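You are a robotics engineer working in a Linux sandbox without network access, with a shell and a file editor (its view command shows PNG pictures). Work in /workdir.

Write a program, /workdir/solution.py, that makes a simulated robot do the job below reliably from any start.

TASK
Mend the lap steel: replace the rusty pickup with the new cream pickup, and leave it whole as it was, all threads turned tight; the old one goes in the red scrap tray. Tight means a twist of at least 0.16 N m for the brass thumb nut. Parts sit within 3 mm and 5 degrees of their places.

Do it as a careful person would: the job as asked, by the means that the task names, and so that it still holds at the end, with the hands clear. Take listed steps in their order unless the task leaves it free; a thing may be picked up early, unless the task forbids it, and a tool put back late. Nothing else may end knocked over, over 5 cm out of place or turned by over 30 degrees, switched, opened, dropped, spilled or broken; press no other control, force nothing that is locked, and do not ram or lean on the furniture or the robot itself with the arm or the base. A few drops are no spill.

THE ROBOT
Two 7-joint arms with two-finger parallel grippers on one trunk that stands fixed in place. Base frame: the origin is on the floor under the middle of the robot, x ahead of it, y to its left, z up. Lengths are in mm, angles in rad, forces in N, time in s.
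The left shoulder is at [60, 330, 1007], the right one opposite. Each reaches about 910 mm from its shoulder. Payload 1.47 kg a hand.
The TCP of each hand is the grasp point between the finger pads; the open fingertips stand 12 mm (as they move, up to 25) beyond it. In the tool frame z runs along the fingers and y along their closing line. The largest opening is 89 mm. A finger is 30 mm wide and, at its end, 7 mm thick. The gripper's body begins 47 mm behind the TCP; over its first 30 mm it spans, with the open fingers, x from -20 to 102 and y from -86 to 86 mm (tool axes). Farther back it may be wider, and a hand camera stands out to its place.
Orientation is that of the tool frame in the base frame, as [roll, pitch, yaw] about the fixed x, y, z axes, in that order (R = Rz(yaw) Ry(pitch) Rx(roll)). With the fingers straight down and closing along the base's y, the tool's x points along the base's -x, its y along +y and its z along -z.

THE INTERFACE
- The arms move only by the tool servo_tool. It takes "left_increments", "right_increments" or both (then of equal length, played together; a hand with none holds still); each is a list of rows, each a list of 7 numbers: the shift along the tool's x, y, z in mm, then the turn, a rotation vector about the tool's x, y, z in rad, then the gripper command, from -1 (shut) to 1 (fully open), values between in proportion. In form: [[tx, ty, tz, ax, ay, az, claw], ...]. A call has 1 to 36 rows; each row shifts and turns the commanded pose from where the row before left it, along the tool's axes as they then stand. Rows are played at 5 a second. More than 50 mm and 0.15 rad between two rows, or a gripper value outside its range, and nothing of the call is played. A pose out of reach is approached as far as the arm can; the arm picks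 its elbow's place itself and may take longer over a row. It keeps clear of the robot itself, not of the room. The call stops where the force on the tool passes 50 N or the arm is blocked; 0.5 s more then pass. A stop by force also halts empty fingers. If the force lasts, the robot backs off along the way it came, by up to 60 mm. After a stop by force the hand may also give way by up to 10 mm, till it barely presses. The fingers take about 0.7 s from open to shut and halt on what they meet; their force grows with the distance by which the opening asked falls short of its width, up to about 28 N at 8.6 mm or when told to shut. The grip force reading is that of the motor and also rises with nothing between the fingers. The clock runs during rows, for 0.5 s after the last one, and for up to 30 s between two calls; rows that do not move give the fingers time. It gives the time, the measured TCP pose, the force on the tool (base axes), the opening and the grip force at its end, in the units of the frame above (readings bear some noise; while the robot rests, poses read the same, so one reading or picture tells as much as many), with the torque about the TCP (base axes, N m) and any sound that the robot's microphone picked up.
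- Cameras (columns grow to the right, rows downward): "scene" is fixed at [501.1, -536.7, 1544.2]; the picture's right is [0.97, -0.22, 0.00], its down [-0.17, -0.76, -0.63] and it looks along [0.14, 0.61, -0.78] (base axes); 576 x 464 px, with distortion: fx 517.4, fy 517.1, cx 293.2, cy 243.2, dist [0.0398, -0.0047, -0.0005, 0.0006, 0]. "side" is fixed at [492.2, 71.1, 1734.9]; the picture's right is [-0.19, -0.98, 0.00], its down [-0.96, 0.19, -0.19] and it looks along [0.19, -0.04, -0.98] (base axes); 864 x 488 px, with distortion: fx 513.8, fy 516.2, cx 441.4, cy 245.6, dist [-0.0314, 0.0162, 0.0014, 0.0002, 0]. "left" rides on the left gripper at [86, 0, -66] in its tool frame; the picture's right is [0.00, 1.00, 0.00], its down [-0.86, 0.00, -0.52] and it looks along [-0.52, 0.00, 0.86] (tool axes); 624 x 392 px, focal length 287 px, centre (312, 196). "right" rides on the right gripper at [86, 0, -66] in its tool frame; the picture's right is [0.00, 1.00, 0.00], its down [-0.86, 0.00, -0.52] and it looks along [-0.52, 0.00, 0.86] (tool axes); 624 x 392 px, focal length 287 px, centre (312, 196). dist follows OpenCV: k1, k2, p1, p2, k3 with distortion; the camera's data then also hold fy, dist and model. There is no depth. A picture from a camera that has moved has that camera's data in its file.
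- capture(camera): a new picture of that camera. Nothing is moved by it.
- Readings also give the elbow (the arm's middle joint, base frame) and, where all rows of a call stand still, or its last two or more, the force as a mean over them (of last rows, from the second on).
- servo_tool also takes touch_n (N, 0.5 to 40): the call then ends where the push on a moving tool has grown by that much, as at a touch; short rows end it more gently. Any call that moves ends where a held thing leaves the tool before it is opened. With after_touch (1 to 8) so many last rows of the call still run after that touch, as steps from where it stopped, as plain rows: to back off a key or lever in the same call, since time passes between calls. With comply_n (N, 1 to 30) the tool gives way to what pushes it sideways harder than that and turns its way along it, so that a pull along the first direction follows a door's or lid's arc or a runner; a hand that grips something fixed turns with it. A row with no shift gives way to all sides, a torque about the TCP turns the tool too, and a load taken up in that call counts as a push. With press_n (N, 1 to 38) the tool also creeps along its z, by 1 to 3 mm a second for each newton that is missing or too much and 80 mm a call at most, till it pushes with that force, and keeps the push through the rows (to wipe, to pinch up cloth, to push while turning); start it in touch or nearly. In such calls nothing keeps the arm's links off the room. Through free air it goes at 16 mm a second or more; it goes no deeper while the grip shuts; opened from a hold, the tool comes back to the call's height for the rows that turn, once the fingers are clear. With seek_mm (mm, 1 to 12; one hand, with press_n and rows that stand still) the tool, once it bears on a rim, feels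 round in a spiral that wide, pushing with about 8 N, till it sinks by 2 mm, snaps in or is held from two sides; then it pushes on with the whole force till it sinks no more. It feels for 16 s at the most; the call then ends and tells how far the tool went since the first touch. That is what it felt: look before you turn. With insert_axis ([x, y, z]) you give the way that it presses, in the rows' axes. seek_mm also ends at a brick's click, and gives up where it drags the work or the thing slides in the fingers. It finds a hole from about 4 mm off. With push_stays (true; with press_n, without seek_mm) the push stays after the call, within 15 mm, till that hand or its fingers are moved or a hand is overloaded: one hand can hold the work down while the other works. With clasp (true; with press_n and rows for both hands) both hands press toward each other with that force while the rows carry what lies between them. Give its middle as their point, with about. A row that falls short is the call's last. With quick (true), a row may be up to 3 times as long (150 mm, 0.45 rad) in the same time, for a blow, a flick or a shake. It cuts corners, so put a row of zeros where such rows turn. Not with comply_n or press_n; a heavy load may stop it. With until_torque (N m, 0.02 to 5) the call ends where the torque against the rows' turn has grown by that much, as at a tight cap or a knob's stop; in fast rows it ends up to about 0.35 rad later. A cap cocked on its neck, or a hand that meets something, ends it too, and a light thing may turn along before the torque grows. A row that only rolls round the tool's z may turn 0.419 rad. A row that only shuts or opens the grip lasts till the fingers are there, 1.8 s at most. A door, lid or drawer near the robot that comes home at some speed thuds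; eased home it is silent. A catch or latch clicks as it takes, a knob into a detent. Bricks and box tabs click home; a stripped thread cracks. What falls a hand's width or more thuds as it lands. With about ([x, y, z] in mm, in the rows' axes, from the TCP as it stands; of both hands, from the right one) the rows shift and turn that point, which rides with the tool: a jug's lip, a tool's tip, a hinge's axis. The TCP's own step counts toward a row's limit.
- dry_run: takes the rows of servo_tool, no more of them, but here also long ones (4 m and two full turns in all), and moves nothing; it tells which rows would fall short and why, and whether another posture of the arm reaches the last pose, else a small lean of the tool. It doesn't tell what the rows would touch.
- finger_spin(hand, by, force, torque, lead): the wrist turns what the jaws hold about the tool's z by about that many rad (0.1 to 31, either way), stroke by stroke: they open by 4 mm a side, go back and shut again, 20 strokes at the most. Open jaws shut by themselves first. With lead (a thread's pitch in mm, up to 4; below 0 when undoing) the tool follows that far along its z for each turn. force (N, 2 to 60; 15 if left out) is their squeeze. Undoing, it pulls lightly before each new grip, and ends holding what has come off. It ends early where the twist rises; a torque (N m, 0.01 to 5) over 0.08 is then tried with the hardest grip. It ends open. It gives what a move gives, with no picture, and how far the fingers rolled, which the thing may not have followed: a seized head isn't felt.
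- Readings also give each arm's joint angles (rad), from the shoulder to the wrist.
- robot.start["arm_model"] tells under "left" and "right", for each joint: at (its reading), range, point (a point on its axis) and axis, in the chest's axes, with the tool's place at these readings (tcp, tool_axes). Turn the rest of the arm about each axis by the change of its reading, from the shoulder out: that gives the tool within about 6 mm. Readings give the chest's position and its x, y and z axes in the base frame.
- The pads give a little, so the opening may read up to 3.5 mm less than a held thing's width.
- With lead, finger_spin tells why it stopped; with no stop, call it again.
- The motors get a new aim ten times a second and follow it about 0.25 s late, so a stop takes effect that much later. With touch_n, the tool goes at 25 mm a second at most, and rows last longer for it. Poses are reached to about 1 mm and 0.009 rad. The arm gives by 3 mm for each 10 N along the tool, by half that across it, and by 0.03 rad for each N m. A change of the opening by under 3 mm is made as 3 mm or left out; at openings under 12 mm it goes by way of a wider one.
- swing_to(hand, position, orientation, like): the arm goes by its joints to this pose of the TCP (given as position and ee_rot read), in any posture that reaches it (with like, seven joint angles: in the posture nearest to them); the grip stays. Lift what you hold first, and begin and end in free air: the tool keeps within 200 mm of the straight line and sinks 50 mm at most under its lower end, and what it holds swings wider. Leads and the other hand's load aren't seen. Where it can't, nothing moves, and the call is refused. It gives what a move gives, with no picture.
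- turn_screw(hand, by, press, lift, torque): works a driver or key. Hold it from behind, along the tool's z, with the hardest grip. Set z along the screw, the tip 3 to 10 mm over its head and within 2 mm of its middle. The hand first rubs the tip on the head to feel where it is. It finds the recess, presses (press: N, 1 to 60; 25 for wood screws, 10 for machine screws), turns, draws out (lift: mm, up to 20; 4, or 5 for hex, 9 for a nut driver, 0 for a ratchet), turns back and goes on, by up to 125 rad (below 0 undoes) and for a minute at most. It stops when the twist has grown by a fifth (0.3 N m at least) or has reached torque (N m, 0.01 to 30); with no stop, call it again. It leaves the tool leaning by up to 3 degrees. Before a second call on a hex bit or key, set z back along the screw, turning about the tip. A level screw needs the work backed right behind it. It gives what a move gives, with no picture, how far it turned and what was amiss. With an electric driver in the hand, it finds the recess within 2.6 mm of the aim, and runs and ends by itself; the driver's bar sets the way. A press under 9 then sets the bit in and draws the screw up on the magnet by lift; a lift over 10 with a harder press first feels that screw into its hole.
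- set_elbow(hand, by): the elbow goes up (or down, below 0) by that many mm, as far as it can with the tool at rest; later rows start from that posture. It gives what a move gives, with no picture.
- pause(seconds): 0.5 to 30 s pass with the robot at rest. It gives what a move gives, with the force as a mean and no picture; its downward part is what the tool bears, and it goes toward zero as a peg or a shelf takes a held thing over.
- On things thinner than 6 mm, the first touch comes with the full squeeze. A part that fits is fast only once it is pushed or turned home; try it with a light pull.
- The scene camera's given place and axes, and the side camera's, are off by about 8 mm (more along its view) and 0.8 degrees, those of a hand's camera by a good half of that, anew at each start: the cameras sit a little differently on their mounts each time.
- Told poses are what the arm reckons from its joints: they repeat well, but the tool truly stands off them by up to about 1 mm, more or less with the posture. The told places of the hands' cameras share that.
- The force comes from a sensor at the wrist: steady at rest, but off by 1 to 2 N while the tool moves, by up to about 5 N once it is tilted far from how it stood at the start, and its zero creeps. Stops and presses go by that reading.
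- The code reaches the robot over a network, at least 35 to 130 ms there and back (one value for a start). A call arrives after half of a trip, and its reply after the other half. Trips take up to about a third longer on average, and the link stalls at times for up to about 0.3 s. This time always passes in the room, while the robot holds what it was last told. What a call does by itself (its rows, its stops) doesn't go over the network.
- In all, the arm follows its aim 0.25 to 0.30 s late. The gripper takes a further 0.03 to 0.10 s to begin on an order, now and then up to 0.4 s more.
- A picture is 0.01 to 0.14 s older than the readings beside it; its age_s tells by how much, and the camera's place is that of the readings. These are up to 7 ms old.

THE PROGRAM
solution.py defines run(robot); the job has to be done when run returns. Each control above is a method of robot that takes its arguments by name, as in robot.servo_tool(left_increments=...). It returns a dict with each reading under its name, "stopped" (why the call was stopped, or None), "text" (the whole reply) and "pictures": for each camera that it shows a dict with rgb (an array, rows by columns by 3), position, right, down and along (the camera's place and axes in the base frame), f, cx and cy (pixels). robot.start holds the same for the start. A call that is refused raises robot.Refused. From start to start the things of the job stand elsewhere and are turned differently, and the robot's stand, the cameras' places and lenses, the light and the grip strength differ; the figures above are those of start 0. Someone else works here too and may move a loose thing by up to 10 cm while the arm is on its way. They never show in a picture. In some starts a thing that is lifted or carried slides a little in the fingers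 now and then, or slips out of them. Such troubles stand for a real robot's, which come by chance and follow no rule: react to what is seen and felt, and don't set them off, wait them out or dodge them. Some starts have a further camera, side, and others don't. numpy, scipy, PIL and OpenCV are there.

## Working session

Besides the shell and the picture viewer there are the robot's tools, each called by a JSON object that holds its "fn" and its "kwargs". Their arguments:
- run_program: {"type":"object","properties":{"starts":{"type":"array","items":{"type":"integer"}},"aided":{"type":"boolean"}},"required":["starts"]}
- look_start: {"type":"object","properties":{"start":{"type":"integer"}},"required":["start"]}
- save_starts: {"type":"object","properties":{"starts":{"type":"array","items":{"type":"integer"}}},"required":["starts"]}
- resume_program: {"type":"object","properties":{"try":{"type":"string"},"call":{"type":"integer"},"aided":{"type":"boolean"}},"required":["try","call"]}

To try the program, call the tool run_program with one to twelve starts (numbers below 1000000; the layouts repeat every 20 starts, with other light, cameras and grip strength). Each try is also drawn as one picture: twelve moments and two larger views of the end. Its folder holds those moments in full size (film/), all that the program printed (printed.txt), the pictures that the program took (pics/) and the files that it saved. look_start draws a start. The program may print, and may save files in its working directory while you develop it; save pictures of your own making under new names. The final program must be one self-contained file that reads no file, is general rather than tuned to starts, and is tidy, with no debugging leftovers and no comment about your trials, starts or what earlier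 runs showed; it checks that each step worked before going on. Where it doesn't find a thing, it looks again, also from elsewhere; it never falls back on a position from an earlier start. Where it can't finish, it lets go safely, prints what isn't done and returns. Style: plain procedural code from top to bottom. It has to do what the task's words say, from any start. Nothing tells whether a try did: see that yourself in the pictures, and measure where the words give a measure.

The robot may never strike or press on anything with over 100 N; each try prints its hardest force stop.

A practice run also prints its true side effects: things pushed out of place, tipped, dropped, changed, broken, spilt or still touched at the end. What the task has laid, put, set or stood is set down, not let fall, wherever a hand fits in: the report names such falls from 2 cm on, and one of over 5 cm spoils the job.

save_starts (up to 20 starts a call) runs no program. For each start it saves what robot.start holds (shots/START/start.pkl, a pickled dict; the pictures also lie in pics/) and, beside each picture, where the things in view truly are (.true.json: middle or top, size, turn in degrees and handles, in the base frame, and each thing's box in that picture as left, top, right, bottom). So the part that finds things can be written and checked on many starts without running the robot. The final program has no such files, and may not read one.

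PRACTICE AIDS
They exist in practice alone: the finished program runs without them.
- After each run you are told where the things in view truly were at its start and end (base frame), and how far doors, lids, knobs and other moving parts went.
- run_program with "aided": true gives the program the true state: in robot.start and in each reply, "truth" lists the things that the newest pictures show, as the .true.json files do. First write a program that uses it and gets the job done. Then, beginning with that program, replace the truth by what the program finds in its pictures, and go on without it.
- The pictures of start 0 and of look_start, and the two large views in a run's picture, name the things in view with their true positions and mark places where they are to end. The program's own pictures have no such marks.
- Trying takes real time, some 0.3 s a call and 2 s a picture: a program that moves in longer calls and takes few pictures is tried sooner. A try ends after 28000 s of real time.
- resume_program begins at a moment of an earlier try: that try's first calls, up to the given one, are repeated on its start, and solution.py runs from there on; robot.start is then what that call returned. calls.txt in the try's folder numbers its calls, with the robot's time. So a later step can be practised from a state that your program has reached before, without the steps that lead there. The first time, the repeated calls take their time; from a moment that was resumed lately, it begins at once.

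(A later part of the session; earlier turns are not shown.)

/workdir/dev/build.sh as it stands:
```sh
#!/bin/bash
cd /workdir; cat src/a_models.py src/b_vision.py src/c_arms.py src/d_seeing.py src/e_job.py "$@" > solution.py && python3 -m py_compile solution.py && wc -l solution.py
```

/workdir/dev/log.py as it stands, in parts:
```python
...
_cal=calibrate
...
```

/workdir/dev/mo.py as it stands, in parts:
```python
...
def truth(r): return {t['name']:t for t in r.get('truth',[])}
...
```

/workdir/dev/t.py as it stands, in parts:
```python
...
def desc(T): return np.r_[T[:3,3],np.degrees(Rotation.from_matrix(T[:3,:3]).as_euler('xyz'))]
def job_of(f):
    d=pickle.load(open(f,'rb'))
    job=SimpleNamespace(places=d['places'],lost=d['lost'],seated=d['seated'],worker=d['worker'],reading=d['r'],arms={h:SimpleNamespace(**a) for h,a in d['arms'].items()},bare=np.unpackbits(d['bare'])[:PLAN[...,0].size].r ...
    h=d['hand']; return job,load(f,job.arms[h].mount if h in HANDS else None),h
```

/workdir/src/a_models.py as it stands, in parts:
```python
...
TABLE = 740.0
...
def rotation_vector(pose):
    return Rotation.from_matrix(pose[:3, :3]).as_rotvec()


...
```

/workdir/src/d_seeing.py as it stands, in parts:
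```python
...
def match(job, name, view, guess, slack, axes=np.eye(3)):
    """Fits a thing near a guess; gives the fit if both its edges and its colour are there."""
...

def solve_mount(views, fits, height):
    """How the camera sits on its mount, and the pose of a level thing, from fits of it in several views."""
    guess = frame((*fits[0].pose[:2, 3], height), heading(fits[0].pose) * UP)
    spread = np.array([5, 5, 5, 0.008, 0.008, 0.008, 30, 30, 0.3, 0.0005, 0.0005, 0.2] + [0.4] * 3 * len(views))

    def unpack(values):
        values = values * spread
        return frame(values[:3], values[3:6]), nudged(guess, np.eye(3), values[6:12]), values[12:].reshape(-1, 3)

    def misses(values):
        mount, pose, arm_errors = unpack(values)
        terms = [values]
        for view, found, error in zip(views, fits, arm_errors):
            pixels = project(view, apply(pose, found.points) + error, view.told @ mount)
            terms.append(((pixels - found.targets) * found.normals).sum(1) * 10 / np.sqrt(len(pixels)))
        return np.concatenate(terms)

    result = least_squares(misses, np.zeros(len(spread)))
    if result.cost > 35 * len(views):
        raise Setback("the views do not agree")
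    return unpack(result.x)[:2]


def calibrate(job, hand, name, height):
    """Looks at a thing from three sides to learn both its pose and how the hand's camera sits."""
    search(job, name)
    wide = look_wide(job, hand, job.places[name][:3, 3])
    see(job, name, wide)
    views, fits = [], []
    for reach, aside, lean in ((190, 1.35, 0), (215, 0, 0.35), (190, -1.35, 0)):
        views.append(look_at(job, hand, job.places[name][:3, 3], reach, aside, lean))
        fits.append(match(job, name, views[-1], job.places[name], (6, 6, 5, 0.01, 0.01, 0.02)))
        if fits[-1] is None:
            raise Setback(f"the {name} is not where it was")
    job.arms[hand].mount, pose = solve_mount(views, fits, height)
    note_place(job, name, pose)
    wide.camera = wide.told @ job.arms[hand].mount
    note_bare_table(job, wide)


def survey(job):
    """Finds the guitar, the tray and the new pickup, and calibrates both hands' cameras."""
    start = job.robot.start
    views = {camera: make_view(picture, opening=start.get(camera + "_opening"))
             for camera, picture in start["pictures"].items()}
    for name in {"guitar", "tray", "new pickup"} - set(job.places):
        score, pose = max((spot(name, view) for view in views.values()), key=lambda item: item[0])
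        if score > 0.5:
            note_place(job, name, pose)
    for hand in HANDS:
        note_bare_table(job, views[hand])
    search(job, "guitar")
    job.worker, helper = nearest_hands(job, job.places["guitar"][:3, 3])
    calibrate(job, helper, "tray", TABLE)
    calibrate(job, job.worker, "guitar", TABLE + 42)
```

```bash
cd /workdir && cat src/e_job.py
```

```text
# ---------------------------------------------------------------- taking and placing

HOVER = 40
MIDDLE = np.array([570, 0, TABLE])  # both hands reach here
TIGHT = 0.24  # N m, half as much again as the job asks for


def facing(job, hand, name, pose):
    """The same pose of a symmetric thing, with its x as nearly as may be away from the shoulder."""
    away = wrap(outward(job, hand, pose[:3, 3]) - heading(pose))
    period = THINGS[name].period
    return pose @ frame(turn=(away - wrap(away, period) if period else away) * UP)


def choose_grip(job, hand, name, poses, most_lean=0.2):
    """The tool's pose on a part, leaning as little as lets the hand take it to all these poses."""
    for lean in np.arange(0, most_lean + 0.01, 0.05):
        grip = frame((THINGS[name].hold + 14 * np.sin(lean)) * UP) @ HANG @ frame(turn=(0, lean, 0))
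        if all(within_reach(job, hand, raised(facing(job, hand, name, pose), HOVER) @ grip) for pose in poses):
            return grip
    return None


def room_for(job, name):
    """For each cell of the table, how much room to spare the thing and the fingers would have there."""
    bare = np.uint8(job.bare & (height_map(job, name) == TABLE))
    room = cv2.distanceTransform(bare, cv2.DIST_L2, 5) * CELL
    length, width, _ = np.ptp(corners(name, np.eye(4)), axis=0)
    return cv2.erode(room, np.ones((1, int((length - width) / CELL) | 1))) - width / 2


def free_spot(job, name, wish, hands):
    """A pose on the bare table, near the wished place and in reach of these hands."""
    room = room_for(job, name)
    cost = np.linalg.norm(PLAN - wish[:2], axis=2) - 3 * np.minimum(room, 55)
    for place in PLAN[room > 34][np.argsort(cost[room > 34])]:
        pose = frame((*place, TABLE))
        if all(choose_grip(job, hand, name, [pose], 0) is not None for hand in hands):
            return pose
    raise Setback(f"there is no room to put the {name} down")


def approach(job, hand, name, grip):
    """Hovers over a part till a picture shows it right below, then lowers the open fingers round it."""
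    for _ in range(4):
        before = facing(job, hand, name, job.places[name])
        travel(job, hand, raised(before @ grip, HOVER), THINGS[name].width + 17)
        view = look(job, hand)
        if name in job.seated:
            see(job, "guitar", view)
        else:
            see(job, name, view)
        pose = facing(job, hand, name, job.places[name])
        if distance(before, pose) > 40 or tilt(pose) > 0.5:
            raise Setback(f"the {name} has been moved")
        if distance(before, pose) < 10 and abs(wrap(heading(pose) - heading(before), np.pi)) < 0.2:
            if angle_between(before, pose) > 1:
                pose = pose @ frame(turn=np.pi * UP)
            move(job, hand, raised(pose @ grip, HOVER - 10))
            if move(job, hand, pose @ grip, step=5, touch_n=5):
                raise Setback(f"the fingers met something on the way to the {name}")
            return
    raise Setback(f"the {name} does not stay put")


def take(job, hand, name, grip):
    approach(job, hand, name, grip)
    set_jaws(job, hand, 0)
    if not is_holding(job, hand, name):
        job.lost.add(name)
        raise Setback(f"the fingers missed the {name}")
    lift(job, hand, name, grip)


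def lift(job, hand, name, grip):
    arm = job.arms[hand]
    arm.held, arm.grip = name, grip
    job.seated.discard(name)
    if move(job, hand, raised(arm.aim, 14), step=3, touch_n=12):
        raise Setback(f"the {name} is stuck")


def fetch(job, name, goal, hands, most_lean=0.2):
    """Takes a part in one of these hands, which must also reach the goal; passes it across if need be."""
    search(job, name)
    grips = [(hand, choose_grip(job, hand, name, [job.places[name], goal], most_lean)) for hand in hands]
    for hand, grip in grips:
        if grip is not None:
            take(job, hand, name, grip)
            return hand
    between = free_spot(job, name, MIDDLE, HANDS)
    for hand in nearest_hands(job, job.places[name][:3, 3]):
        grip = choose_grip(job, hand, name, [job.places[name], between], 0.5)
        if grip is not None and distance(job.places[name], between) > 30:
            take(job, hand, name, grip)
            put_on_table(job, hand, MIDDLE, HANDS)
            return fetch(job, name, goal, hands, most_lean)
    raise Setback(f"the {name} cannot be brought where it belongs")


def hover_over(job, hand, pose):
    """Carries the held thing over a pose and looks; gives the picture."""
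    carry(job, hand, raised(facing(job, hand, job.arms[hand].held, pose), HOVER - 8))
    view = look(job, hand)
    see_in_hand(job, hand, view)
    return view


def lower(job, hand, pose):
    """Lowers the held thing to a pose till it touches; gives how far above the pose it stopped."""
    arm = job.arms[hand]
    now = job.places[arm.held]
    pose = min((pose, pose @ frame(turn=np.pi * UP)), key=lambda goal: angle_between(goal, now))
    move(job, hand, raised(pose, 24) @ arm.grip)
    if not move(job, hand, raised(pose, 13) @ arm.grip, step=4, touch_n=4):
        move(job, hand, raised(pose, -6) @ arm.grip, step=1.5, touch_n=4)
    return (job.places[arm.held] - pose)[2, 3]


def release(job, hand):
    """Opens the fingers, draws them up and gives a picture of what they left."""
    arm = job.arms[hand]
    name, arm.held = arm.held, None
    set_jaws(job, hand, THINGS[name].width + 15)
    move(job, hand, raised(arm.aim, HOVER), step=10)
    return look(job, hand)


def put_on_table(job, hand, wish, hands):
    name = job.arms[hand].held
    for _ in range(4):
        pose = facing(job, hand, name, free_spot(job, name, wish, hands))
        note_bare_table(job, hover_over(job, hand, pose))
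        column, row = np.round(cell_of(pose[:3, 3])).astype(int)
        if room_for(job, name)[row, column] > 25:
            if lower(job, hand, pose) < 6:
                see(job, name, release(job, hand))
                return
            job.bare &= np.linalg.norm(PLAN - pose[:2, 3], axis=2) > 30
    raise Setback(f"no clear place was found for the {name}")


def put_into(job, hand, base, seat):
    """Lowers the held thing to its seat in the tray or on the guitar; gives how far above it stopped."""
    name = job.arms[hand].held
    for _ in range(3):
        before = job.places[base] @ seat
        see(job, base, hover_over(job, hand, before))
        pose = job.places[base] @ seat
        if distance(before, pose) < 10:
            return lower(job, hand, facing(job, hand, name, pose))
    raise Setback(f"the {base} does not stay put")


def feel_in(job, hand):
    """Lets the held part feel round for its hole and presses it home."""
    down = job.arms[hand].aim[:3, :3].T @ -UP
    move(job, hand, still=3, press_n=10, seek_mm=4, insert_axis=down.tolist())


# ---------------------------------------------------------------- the nut

def centre_on_nut(job, hand):
    """Sets the open fingers squarely round the nut, as high as it now stands on its stud; gives that height."""
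    arm = job.arms[hand]
    view = look(job, hand)
    height = np.clip(off_seat(job, "nut", job.places["nut"])[1], 0, 8)
    see(job, "guitar", view)
    seat = job.places["guitar"] @ THINGS["nut"].seat
    found = match(job, "nut", view, raised(seat, height), (0.4, 0.4, 3, 0.01, 0.01, 0))
    if found is None:
        job.seated.discard("nut")
        job.lost.add("nut")
        raise Setback("the nut is not on its stud")
    job.places["nut"] = found.pose
    height = (found.pose - seat)[2, 3]
    move(job, hand, frame(seat[:3, 3] + (height + THINGS["nut"].hold) * UP, heading(arm.aim) * UP) @ HANG, step=3)
    return height


def unscrew(job, hand):
    grip = frame(THINGS["nut"].hold * UP) @ HANG
    approach(job, hand, "nut", grip)
    for _ in range(7):
        spin(job, hand, by=-31, lead=-1)
        if is_holding(job, hand, "nut"):
            lift(job, hand, "nut", grip)
            return
        job.places["nut"] = job.arms[hand].aim @ inverse(grip)
        centre_on_nut(job, hand)
    raise Setback("the nut does not come off")


def holds_twist(job, hand):
    """Turns the gripped nut on by a few degrees at most, till the wrist feels that it is tight."""
    set_jaws(job, hand, 0)
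    idle, twist = job.reading[hand + "_moment"][2], 0
    for _ in range(10):
        move(job, hand, job.arms[hand].aim @ frame(turn=0.015 * UP), still=3)
        twist = abs(job.reading[hand + "_moment"][2] - idle)
        if twist > 0.2:
            break
    set_jaws(job, hand, THINGS["nut"].width + 15)
    return twist > 0.2


def screw_tight(job, hand):
    for turn in (3, 31, 31, 31, 31, 31):
        stopped = spin(job, hand, by=turn, lead=1, torque=TIGHT)
        job.places["nut"] = raised(job.arms[hand].aim, -THINGS["nut"].hold) @ HANG
        height = centre_on_nut(job, hand)
        if stopped and height < 1.8 and holds_twist(job, hand):
            return
    raise Setback("the nut does not come tight")


# ---------------------------------------------------------------- the steps

def take_off(job, name, parking):
    """Takes the nut or the hand rest off the guitar and puts it on the table, near a place beside the guitar."""
    search(job, "guitar")
    search(job, name)
    if corners(name, job.places[name])[:, 2].min() < TABLE + 15:
        return
    wish = apply(job.places["guitar"], parking)
    if name == "nut" and off_seat(job, name, job.places[name])[0] < 4:
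        hand = job.worker
        unscrew(job, hand)
    else:
        hand = fetch(job, name, free_spot(job, name, wish, [job.worker]), [job.worker])
    put_on_table(job, hand, wish, [hand])


def in_tray(job, name):
    points = apply(inverse(job.places["tray"]), corners(name, job.places[name]))
    return (abs(points[:, :2]) < (69, 49)).all() and points[:, 2].min() < 10


def scrap(job, name):
    for thing in ("guitar", "tray", name):
        search(job, thing)
    floor = frame(4 * UP)
    if not in_tray(job, name):
        hand = fetch(job, name, job.places["tray"] @ floor, nearest_hands(job, job.places["tray"][:3, 3]))
        if put_into(job, hand, "tray", floor) > 7:
            raise Setback(f"the {name} does not reach the tray's floor")
        view = release(job, hand)
        see(job, "tray", view)
        see(job, name, view)
    if not in_tray(job, name):
        raise Setback(f"the {name} is not in the tray")


def check_seated(job, name, view):
    see(job, "guitar", view)
    found = match(job, name, view, job.places["guitar"] @ THINGS[name].seat, (0.7, 0.7, 2, 0.01, 0.04, 0.01))
    if found is None:
        job.lost.add(name)
        raise Setback(f"the {name} is not in its place")
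    job.places[name] = found.pose
    aside, above, angle = off_seat(job, name, found.pose)
    if np.hypot(aside, above) > 2.2 or angle > 0.05:
        raise Setback(f"the {name} does not sit right")
    job.seated.add(name)


def put_on(job, name):
    """Fits a pickup or the hand rest to the guitar."""
    search(job, "guitar")
    seat = THINGS[name].seat
    hand = fetch(job, name, job.places["guitar"] @ seat, [job.worker])
    for _ in range(3):
        gap = put_into(job, hand, "guitar", seat)
        if gap > 2.5:
            feel_in(job, hand)
            gap = off_seat(job, name, job.places[name])[1]
        if gap < 2.5:
            check_seated(job, name, release(job, hand))
            return
    raise Setback(f"the {name} does not go home")


def put_nut_on(job):
    hand, name = job.worker, "nut"
    search(job, "guitar")
    search(job, name)
    on_stud = raised(THINGS[name].seat, 6)
    aside, _, angle = off_seat(job, name, job.places[name])
    if aside < 2 and angle < 0.1:
        approach(job, hand, name, frame(THINGS[name].hold * UP) @ HANG)
    else:
        fetch(job, name, job.places["guitar"] @ on_stud, [hand], most_lean=0)
        if abs(put_into(job, hand, "guitar", on_stud)) > 2.5:
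            raise Setback("the nut does not find its stud")
        job.arms[hand].held = None
    screw_tight(job, hand)
    move(job, hand, raised(job.arms[hand].aim, HOVER), step=10)
    view = look_at(job, hand, apply(job.places["guitar"], (-15, 0, 0)), 200)
    check_seated(job, "nut", view)
    check_seated(job, "hand rest", view)


def let_go(job):
    """Sets down whatever a hand still holds and lifts the hands from the work."""
    for hand, arm in job.arms.items():
        try:
            if arm.held:
                put_on_table(job, hand, job.places[arm.held][:3, 3], [hand])
        except Setback as trouble:
            print(f"While setting down: {trouble}.")
        try:
            if arm.held:
                move(job, hand, raised(arm.aim, TABLE + 25 - arm.aim[2, 3]), step=3, touch_n=4)
                job.lost.add(arm.held)
                arm.held = None
            if arm.opening < 45:
                set_jaws(job, hand, 52)
            if arm.aim[2, 3] < TRAVEL_HEIGHT - 20:
                move(job, hand, raised(arm.aim, TRAVEL_HEIGHT - 10 - arm.aim[2, 3]), step=10)
        except Setback as trouble:
            print(f"While letting go: {trouble}.")


def attempt(job, what, step, *arguments):
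    for _ in range(7):
        try:
            step(job, *arguments)
            return True
        except (Setback, job.robot.Refused) as trouble:
            print(f"Could not yet {what}: {trouble}.")
            let_go(job)
    return False


STEPS = (
    ("find the guitar", survey),
    ("take the nut off", take_off, "nut", (-120, 150, 0)),
    ("take the hand rest off", take_off, "hand rest", (-20, 195, 0)),
    ("put the old pickup in the tray", scrap, "old pickup"),
    ("fit the new pickup", put_on, "new pickup"),
    ("put the hand rest back", put_on, "hand rest"),
    ("screw the nut tight", put_nut_on),
)


def run(robot):
    job = begin(robot)
    for number, step in enumerate(STEPS):
        if not attempt(job, *step):
            print("Not done: " + "; ".join(left[0] for left in STEPS[number:]) + ".")
            break
    else:
        print("The lap steel is mended.")
    for hand in HANDS:
        attempt(job, "clear the hands", go_home, hand)
```

```bash
cd /workdir && cat dev/log.py dev/t.py dev/t3.py dev/mont.py
```

```text
# ======== DEV LOGGING ========
import pickle as _pk, sys as _sys
np.set_printoptions(precision=1, suppress=True, linewidth=200)
_D={'n':0,'truth':{},'job':None}
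_NAMES={'new cream pickup':'new pickup','rusty pickup':'old pickup','chrome hand rest':'hand rest','brass thumb nut':'nut','red scrap tray':'tray'}
def _d(T): return np.r_[T[:3,3],np.degrees(Rotation.from_matrix(T[:3,:3]).as_euler('xyz'))]
def _t(): return '%5.0f'%_D['job'].reading['t']
_begin=begin
def begin(robot):
    job=_D['job']=_begin(robot); return job
def look(job,camera):
    r=job.robot.capture(camera=camera); pic=r['pictures'][camera]; _D['n']+=1
    _D['truth']={_NAMES[t['name']]:t for t in r.get('truth',[]) if t['name'] in _NAMES}
    _pk.dump({'pic':pic,'truth':r.get('truth'),'r':{k:v for k,v in job.reading.items() if k not in('pictures','text','arm_model','truth')},'hand':camera,
      'places':dict(job.places),'arms':{h:dict(vars(a)) for h,a in job.arms.items()},'seated':set(job.seated),'lost':set(job.lost),'worker':job.worker,'bare':np.packbits(job.bare),'by':_sys._getframe(1).f_code.co_name},open('p%03d.pkl'%_D['n'],'wb'))
    print(_t(),'LOOK',_D['n'],camera,_sys._getframe(1).f_code.co_name)
    return make_view(pic,job.arms[camera].mount,job.reading[camera+'_opening']) if camera in HANDS else make_view(pic)
_fit=fit
def fit(*a,**k):
    _D['fit']=_fit(*a,**k); return _D['fit']
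_cs=colour_share
def colour_share(*a):
    _D['cs']=_cs(*a); return _D['cs']
_match=match
def match(job,name,view,guess,slack,axes=np.eye(3)):
    _D['cs']=-1; f=_match(job,name,view,guess,slack,axes); g=_D['fit']; t=_D['truth'].get(name)
    m=getattr(g,'marks',[])
    print('      ','fit' if f else 'NO ',name,_d(g.pose),'moved %.1f sup %.2f merit %d marks %.2f col %.2f'%(distance(guess,g.pose),g.support,g.merit,np.mean(m) if len(m) else -1,_D['cs']),'| true %s %s %s'%(t['centre'][:2]+t['foot_top_z'][:1],t['yaw'],t['tilt']) if t else '')
    return f
_move=move
def move(job,hand,goal=None,opening=None,step=40,still=0,**o):
    try: return _move(job,hand,goal,opening,step,still,**o)
    finally:
        r=job.reading; who=_sys._getframe(1).f_code.co_name
        if r['stopped'] or who in('holds_twist','set_jaws','feel_in'):
            print(_t(),who,hand,np.array(r[hand+'_position']),'F',np.array(r[hand+'_ft_force']),'Mz',r[hand+'_moment'][2],'op',r[hand+'_opening'],r[hand+'_gripper_force'],'j7 %.1f'%r[hand+'_joint angles'][6],(r['stopped'] or '')[:60 if 'touch_n' in o and 'as was asked' in (r['stopped'] or '') else 300],{k:v for k,v in r.items() if 'sound' in k or 'heard' in k} or '')
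_spin=spin
def spin(job,hand,**o):
    s=_spin(job,hand,**o); r=job.reading; print(_t(),'SPIN',o,_d(job.arms[hand].aim),r.get('fingers rolled'),'op',r[hand+'_opening'],s); return s
_lower=lower
def lower(job,hand,pose):
    g=_lower(job,hand,pose); print(_t(),'LOWER',job.arms[hand].held,'gap %.1f'%g,'aside',(job.places[job.arms[hand].held]-pose)[:2,3]); return g
_cal=calibrate
def calibrate(job,hand,name,h):
    _cal(job,hand,name,h); m=job.arms[hand].mount; print(_t(),'MOUNT',m[:3,3],rotation_vector(m)*1000,name,_d(job.places[name]),'cost %.0f'%_D['cost'])
_ls=least_squares
def least_squares(*a,**k):
    r=_ls(*a,**k); _D['cost']=r.cost; return r
_att=attempt
def attempt(job,what,*a):
    print(_t(),'STEP',what); return _att(job,what,*a)
import sys,pickle,glob,json,time
for _f in sorted(glob.glob('/workdir/src/*.py')): exec(open(_f).read())
np.set_printoptions(precision=2,suppress=True,linewidth=170)
X0=np.load('/workdir/dev/x0.npy'); M0=frame(X0[:3],X0[3:6]/100)
NAMES={'new cream pickup':'new pickup','rusty pickup':'old pickup','chrome hand rest':'hand rest','brass thumb nut':'nut','red scrap tray':'tray'}
def tool_of(r,h='left'): return frame(r[h+'_position'],Rotation.from_euler('xyz',r[h+'_ee_rot']).as_matrix())
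def tposes(truth):
    out={}
    for t in truth or []:
        if t['name'] in NAMES:
            out[NAMES[t['name']]]=frame([*t['centre'][:2],t['foot_top_z'][0]],[0,0,np.radians(t['yaw']+(0 if t['name']=='red scrap tray' else 90))])
    return out
def load(f,M=None):
    d=pickle.load(open(f,'rb')); h=d.get('hand','left')
    v=make_view(d['pic'],np.eye(4) if M is None else M,d['r'][h+'_opening'] if h in ('left','right') else None); v.rgb=d['pic']['rgb']; v.truth=tposes(d['truth']); v.name=f; v.r=d['r']
    return v
def draw(v,fits,s=2,txt=''):
    im=cv2.resize(v.rgb[:,:,::-1],None,fx=s,fy=s,interpolation=cv2.INTER_CUBIC)
    c,_=cv2.findContours(cv2.resize(v.blind,None,fx=s,fy=s),cv2.RETR_LIST,cv2.CHAIN_APPROX_NONE); cv2.drawContours(im,c,-1,(255,0,255),1)
    for name,f in fits:
        P=edge_points(THINGS[name].shape,f.pose,v,[])[0]
        for Q,col in ((P,(0,0,255)),(getattr(f,'points',P[:0]),(0,255,0))):
            for a in project(v,apply(f.pose,Q)): cv2.circle(im,tuple(np.round((a+0.5)*s-0.5).astype(int)),1,col,-1 if s>1 else 1)
    cv2.putText(im,v.name[-24:]+' '+txt,(5,16),0,0.5,(0,255,255),1)
    return im
def sheet(ims,cols,out='/workdir/v/m1.png'):
    H=max(i.shape[0] for i in ims);W=max(i.shape[1] for i in ims)
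    ims=[cv2.copyMakeBorder(i,0,H-i.shape[0],0,W-i.shape[1],0) for i in ims]
    while len(ims)%cols: ims.append(ims[0]*0)
    cv2.imwrite(out,np.vstack([np.hstack(ims[r:r+cols]) for r in range(0,len(ims),cols)]))
def desc(T): return np.r_[T[:3,3],np.degrees(Rotation.from_matrix(T[:3,:3]).as_euler('xyz'))]
def job_of(f):
    d=pickle.load(open(f,'rb'))
    job=SimpleNamespace(places=d['places'],lost=d['lost'],seated=d['seated'],worker=d['worker'],reading=d['r'],arms={h:SimpleNamespace(**a) for h,a in d['arms'].items()},bare=np.unpackbits(d['bare'])[:PLAN[...,0].size].reshape(PLAN.shape[:2])>0)
    h=d['hand']; return job,load(f,job.arms[h].mount if h in HANDS else None),h
exec(open('/workdir/dev/t.py').read())
_ls=least_squares
def least_squares(*a,**k):
    r=_ls(*a,**k); print('cost %.0f'%r.cost,end=' '); return r
for run,ids,name,h in [(r,(2,3,4),'guitar',782) for r in ('013_start0','013_start4','014_start4','013_start12','013_start44','014_start18')]+[(r,i,'tray',740) for r in ('014_start18','014_start4') for i in((6,7,8),(6,7,9,10))]:
    V=[];F=[]
    for i in ids:
        job,v,_=job_of(f'runs/{run}/p{i:03}.pkl'); V.append(v); F.append(match(job,name,v,job.places[name] if name=='guitar' else v.truth['tray'],(6,6,5,.01,.01,.02)))
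    m,p=solve_mount(V,F,h); print(run,m[:3,3],rotation_vector(m)*1000,desc(p))
import sys,pickle,numpy as np,cv2
# usage: mont.py out cols scale files...
out,cols,sc=sys.argv[1],int(sys.argv[2]),float(sys.argv[3])
ims=[]
for f in sys.argv[4:]:
    crop=None
    if ':' in f: f,c=f.split(':'); crop=list(map(int,c.split(',')))
    im=pickle.load(open(f,'rb'))['pic']['rgb'][:,:,::-1] if f.endswith('pkl') else cv2.imread(f)
    if crop: im=im[crop[1]:crop[3],crop[0]:crop[2]]
    im=cv2.resize(im,None,fx=sc,fy=sc,interpolation=cv2.INTER_CUBIC if sc>1 else cv2.INTER_AREA)
    cv2.putText(im,f.replace('runs/','').replace('/pics',''),(5,18),0,0.55,(0,255,255),1)
    ims.append(im)
H=max(i.shape[0] for i in ims);W=max(i.shape[1] for i in ims)
ims=[cv2.copyMakeBorder(i,0,H-i.shape[0],0,W-i.shape[1],0) for i in ims]
while len(ims)%cols: ims.append(ims[0]*0)
cv2.imwrite(out,np.vstack([np.hstack(ims[r:r+cols]) for r in range(0,len(ims),cols)]))
```

View /workdir/start0/pics/000_scene.png

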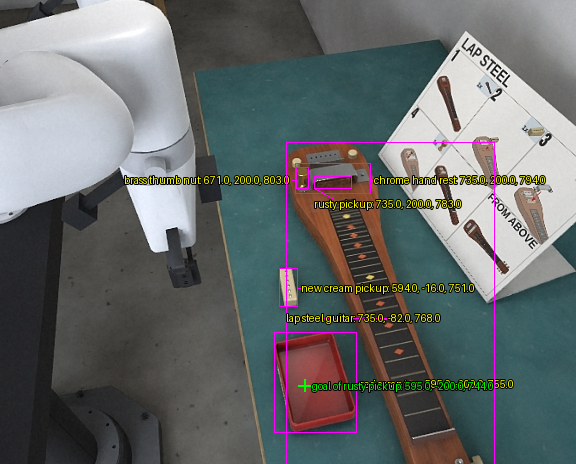

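```bash
cd /workdir && sed -i 's|sum(1) \* 10 / np.sqrt(len(pixels)))|sum(1) * WT / np.sqrt(len(pixels)))|; s|result.cost > 35 \* len(views)|result.cost > 1e9|' src/d_seeing.py && cat > dev/t3.py <<'EOF'
exec(open('/workdir/dev/t.py').read())
_ls=least_squares
def least_squares(*a,**k):
    r=_ls(*a,**k); print('cost %.0f'%r.cost,end=' '); return r
for run,ids,name,h in [(r,(2,3,4),'guitar',782) for r in ('013_start0','013_start4','014_start4','013_start12','013_start44','014_start18')]+[(r,i,'tray',740) for r in ('014_start18','014_start4') for i in((6,7,8),(6,7,9,10))]:
    V=[];F=[]
    for i in ids:
        job,v,_=job_of(f'runs/{run}/p{i:03}.pkl'); V.append(v); F.append(match(job,name,v,job.places[name] if name=='guitar' else v.truth['tray'],(6,6,5,.01,.01,.02)))
    for WT in (10,5,3):
        m,p=solve_mount(V,F,h); print(run,name,WT,m[:3,3],rotation_vector(m)*1000,desc(p), desc(v.truth['tray'])[[0,1,5]] if name=='tray' else '')
EOF
python3 dev/t3.py
```

```text
cost 17 013_start0 guitar 10 [ 3.79 -1.04 -0.47] [-4.16 -2.76  1.97] [734.58 199.7  782.05  -0.02   0.     0.05] 
cost 5 013_start0 guitar 5 [ 3.76 -0.91 -0.44] [-3.55 -2.46  0.77] [734.6  199.69 782.04  -0.     0.     0.12] 
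cost 2 013_start0 guitar 3 [ 3.6  -0.69 -0.4 ] [-2.61 -1.67  0.17] [734.6  199.68 782.02  -0.     0.     0.17] 
cost 16 013_start4 guitar 10 [ 0.6  -0.54 -9.51] [-3.83 -7.23 -4.36] [734.78 299.57 781.98  -0.02   0.     0.04] 
cost 6 013_start4 guitar 5 [ 0.48 -0.34 -9.47] [-3.1  -6.81 -2.72] [734.75 299.52 781.97  -0.01   0.    -0.04] 
cost 4 013_start4 guitar 3 [ 0.15 -0.12 -9.39] [-2.23 -5.47 -1.92] [734.73 299.47 781.97  -0.     0.    -0.06] 
cost 18 014_start4 guitar 10 [ 0.55 -0.67 -9.47] [-3.98 -7.64 -5.4 ] [734.67 299.58 781.94  -0.01   0.     0.07] 
cost 7 014_start4 guitar 5 [ 0.48 -0.44 -9.45] [-3.19 -7.45 -3.27] [734.63 299.52 781.94  -0.     0.    -0.04] 
cost 4 014_start4 guitar 3 [ 0.17 -0.2  -9.38] [-2.25 -6.19 -2.31] [734.61 299.46 781.94  -0.     0.    -0.07] 
cost 16 013_start12 guitar 10 [-5.68 -2.28 -0.34] [ 1.75 -1.04 -2.45] [734.25 199.54 782.01  -0.02   0.01   0.16] 
cost 5 013_start12 guitar 5 [-5.57 -2.24 -0.35] [ 1.79 -1.57 -1.07] [734.22 199.5  782.01  -0.01   0.     0.08] 
cost 3 013_start12 guitar 3 [-5.5  -2.23 -0.35] [ 1.7  -1.87 -0.56] [734.2  199.47 782.01  -0.     0.     0.04] 
cost 29 013_start44 guitar 10 [ 2.02  3.12 -0.16] [ 4.41  3.32 -5.46] [733.64 298.4  782.01  -0.04   0.01  -0.03] 
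cost 9 013_start44 guitar 5 [ 2.06  2.97 -0.16] [ 3.64  2.73 -2.85] [733.59 298.39 782.01  -0.01   0.    -0.18] 
cost 4 013_start44 guitar 3 [ 2.04  2.67 -0.18] [ 2.36  2.5  -1.38] [733.57 298.39 782.01  -0.     0.    -0.26] 
cost 15 014_start18 guitar 10 [-0.14  3.68  0.71] [ 6.58 -1.74  2.46] [735.49  99.59 782.07  -0.01  -0.01  -0.08] 
cost 5 014_start18 guitar 5 [-0.1   3.41  0.69] [ 5.42 -1.53  0.83] [735.49  99.55 782.05  -0.    -0.     0.01] 
cost 2 014_start18 guitar 3 [-0.14  3.05  0.67] [ 3.85 -1.12  0.11] [735.49  99.54 782.03  -0.    -0.     0.05] 
cost 44 014_start18 tray 10 [ 1.42 -4.63 -0.43] [-20.12  -4.95   4.39] [ 594.72 -301.45  739.98   -0.      0.02  -89.75] [ 595. -300.  -90.]
cost 18 014_start18 tray 5 [ 1.18 -3.84 -0.42] [-16.27  -3.81  -0.2 ] [ 594.7  -301.38  739.96   -0.      0.01  -89.49] [ 595. -300.  -90.]
cost 9 014_start18 tray 3 [ 0.96 -2.76 -0.41] [-10.96  -2.91  -0.91] [ 594.64 -301.3   739.96   -0.      0.    -89.43] [ 595. -300.  -90.]
cost 75 014_start18 tray 10 [ 1.25 -2.27 -1.01] [-9.49 -4.97 11.63] [ 594.18 -301.08  740.03   -0.02    0.02  -90.15] [ 595. -300.  -90.]
cost 29 014_start18 tray 5 [ 1.1  -2.1  -0.96] [-8.5  -4.04  5.1 ] [ 594.21 -301.02  740.01   -0.      0.01  -89.77] [ 595. -300.  -90.]
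cost 15 014_start18 tray 3 [ 1.07 -1.77 -0.91] [-6.7  -4.03  2.33] [ 594.2  -300.95  740.     -0.      0.    -89.61] [ 595. -300.  -90.]
cost 12 014_start4 tray 10 [ 1.67 -0.42  5.53] [ 1.11 -0.53  0.81] [ 595.39 -100.21  740.04    0.      0.    -90.21] [ 595. -100.  -90.]
cost 4 014_start4 tray 5 [ 1.56 -0.47  5.52] [0.82 0.11 0.13] [ 595.39 -100.21  740.04    0.      0.    -90.16] [ 595. -100.  -90.]
cost 2 014_start4 tray 3 [ 1.5 -0.5  5.5] [0.59 0.45 0.04] [ 595.38 -100.22  740.04    0.      0.    -90.15] [ 595. -100.  -90.]
cost 33 014_start4 tray 10 [ 1.93 -1.02  5.12] [-4.15 -2.27  6.91] [595.17 -99.91 740.01   0.01   0.   -90.49] [ 595. -100.  -90.]
cost 15 014_start4 tray 5 [ 1.78 -0.77  5.09] [-2.75 -1.34  3.72] [595.17 -99.88 740.01   0.     0.   -90.3 ] [ 595. -100.  -90.]
cost 9 014_start4 tray 3 [ 1.72 -0.48  5.06] [-1.2  -1.12  2.21] [595.16 -99.83 740.01   0.     0.   -90.21] [ 595. -100.  -90.]
```

```bash
cd /workdir && python3 - <<'EOF'
import re
p='src/d_seeing.py'; s=open(p).read()
s=s.replace("sum(1) * WT / np.sqrt","sum(1) * weight / np.sqrt").replace("result.cost > 1e9","result.cost > weight ** 2 * len(views)")
s=s.replace("def solve_mount(views, fits, height):","def solve_mount(views, fits, height, weight):")
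s=s.replace("def calibrate(job, hand, name, height):","def calibrate(job, hand, name, height, weight):")
s=s.replace("solve_mount(views, fits, height)\n    note_place","solve_mount(views, fits, height, weight)\n    note_place")
s=s.replace('calibrate(job, helper, "tray", TABLE)','calibrate(job, helper, "tray", TABLE, weight=4)').replace('"guitar", TABLE + 42)\n','"guitar", TABLE + 42, weight=10)\n')
open(p,'w').write(s)
p='dev/log.py'; s=open(p).read()
s=s.replace("def calibrate(job,hand,name,h):\n    _cal(job,hand,name,h)","def calibrate(job,hand,name,h,weight):\n    _cal(job,hand,name,h,weight)")
open(p,'w').write(s)
EOF
grep -n weight src/d_seeing.py; dev/build.sh dev/log.py
```

```text
139:def solve_mount(views, fits, height, weight):
153:            terms.append(((pixels - found.targets) * found.normals).sum(1) * weight / np.sqrt(len(pixels)))
157:    if result.cost > weight ** 2 * len(views):
162:def calibrate(job, hand, name, height, weight):
173:    job.arms[hand].mount, pose = solve_mount(views, fits, height, weight)
192:    calibrate(job, helper, "tray", TABLE, weight=4)
193:    calibrate(job, job.worker, "guitar", TABLE + 42, weight=10)
1135 solution.py
```

{"fn": "run_program", "kwargs": {"starts": [0], "aided": true}}

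```text
start 0: the program ran to its end; ended at 791 s after 310 calls; force stops 0; side effects: none; picture: runs/015_start0/film.png
truly, at the start (base frame, mm): new cream pickup middle [594.0, -16.0, 751.0], turned 176.0 degrees; chrome hand rest middle [735.0, 200.0, 794.0], turned -90.0 degrees; brass thumb nut middle [671.0, 200.0, 803.0], turned -90.0 degrees; rusty pickup middle [735.0, 200.0, 783.0], turned -90.0 degrees; scrap top [595.0, -200.0, 744.0], turned -90.0 degrees; red scrap tray middle [595.0, -200.0, 755.0], turned -90.0 degrees; lap steel guitar middle [735.0, -82.0, 768.0], turned -90.0 degrees
truly, at the end (base frame, mm): new cream pickup middle [594.0, -16.0, 751.0], turned 176.0 degrees; chrome hand rest middle [732.0, 415.0, 752.0], turned -90.0 degrees; brass thumb nut middle [610.0, 357.0, 759.0], turned -76.0 degrees; rusty pickup middle [595.0, -199.0, 755.0], turned 0.0 degrees; scrap top [595.0, -200.0, 744.0], turned -90.0 degrees; red scrap tray middle [595.0, -200.0, 755.0], turned -90.0 degrees
5.6 sup 0.19 merit -26 marks 0.07 col -1.00 | true [595.0, -199.0, 744.0] 0.0 0
       NO  old pickup [ 733.  -465.   763.  -180.    -0.    -0.3] moved 5.8 sup 0.28 merit -6 marks -1.00 col -1.00 | true [595.0, -199.0, 744.0] 0.0 0
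  752 LOOK 99 left look_at
  756 LOOK 100 left look_at
       NO  old pickup [764.  294.4 751.9  90.    0.  176.5] moved 16.2 sup 0.29 merit -6 marks -1.00 col -1.00 | true [595.0, -199.0, 744.0] 0.0 0
       NO  old pickup [652.7 291.2 740.    0.   -0.   29.2] moved 9.7 sup 0.12 merit -34 marks 0.06 col -1.00 | true [595.0, -199.0, 744.0] 0.0 0
       NO  old pickup [657.  292.1 763.1 180.   -0.   29. ] moved 5.4 sup 0.18 merit -17 marks -1.00 col -1.00 | true [595.0, -199.0, 744.0] 0.0 0
  760 LOOK 101 left look_at
  764 LOOK 102 left look_at
       NO  old pickup [658.  298.6 740.6  -0.   -0.   26.9] moved 7.2 sup 0.17 merit -27 marks 0.03 col -1.00 | true [595.0, -199.0, 744.0] 0.0 0
       NO  old pickup [661.3 298.5 763.7 180.   -0.   26.6] moved 4.1 sup 0.18 merit -17 marks -1.00 col -1.00 | true [595.0, -199.0, 744.0] 0.0 0
       NO  old pickup [676.6 316.9 752.1  90.    0.    8.3] moved 13.9 sup 0.21 merit -13 marks -1.00 col -1.00 | true [595.0, -199.0, 744.0] 0.0 0
  774 LOOK 103 right look_at
  778 LOOK 104 right look_at
       NO  old pickup [ 738.  -454.9  751.2   90.    -0.    -0.8] moved 11.0 sup 0.26 merit -9 marks -1.00 col -1.00 | true [595.0, -199.0, 744.0] 0.0 0
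       NO  old pickup [ 703.  -460.5  740.8    0.    -0.   -10.1] moved 25.1 sup 0.18 merit -28 marks 0.07 col -1.00 | true [595.0, -199.0, 744.0] 0.0 0
       NO  old pickup [ 733.9 -465.   762.5  180.    -0.    -1.4] moved 6.6 sup 0.29 merit -5 marks -1.00 col -1.00 | true [595.0, -199.0, 744.0] 0.0 0
  781 LOOK 105 right look_at
  785 LOOK 106 right look_at
       NO  old pickup [ 718.4 -456.6  751.4   90.    -0.    -0.4] moved 11.3 sup 0.27 merit -8 marks -1.00 col -1.00 | true [595.0, -199.0, 744.0] 0.0 0
       NO  old pickup [ 703.7 -466.   740.8   -0.    -0.    -2.8] moved 24.6 sup 0.17 merit -30 marks 0.02 col -1.00 | true [595.0, -199.0, 744.0] 0.0 0
       NO  old pickup [ 719.  -464.4  763.9  180.     0.    -2.5] moved 9.4 sup 0.33 merit 0 marks -1.00 col -1.00 | true [595.0, -199.0, 744.0] 0.0 0
Could not yet put the old pickup in the tray: the old pickup is nowhere to be seen.
Not done: put the old pickup in the tray; fit the new pickup; put the hand rest back; screw the nut tight.
  785 STEP clear the hands
  785 STEP clear the hands
```

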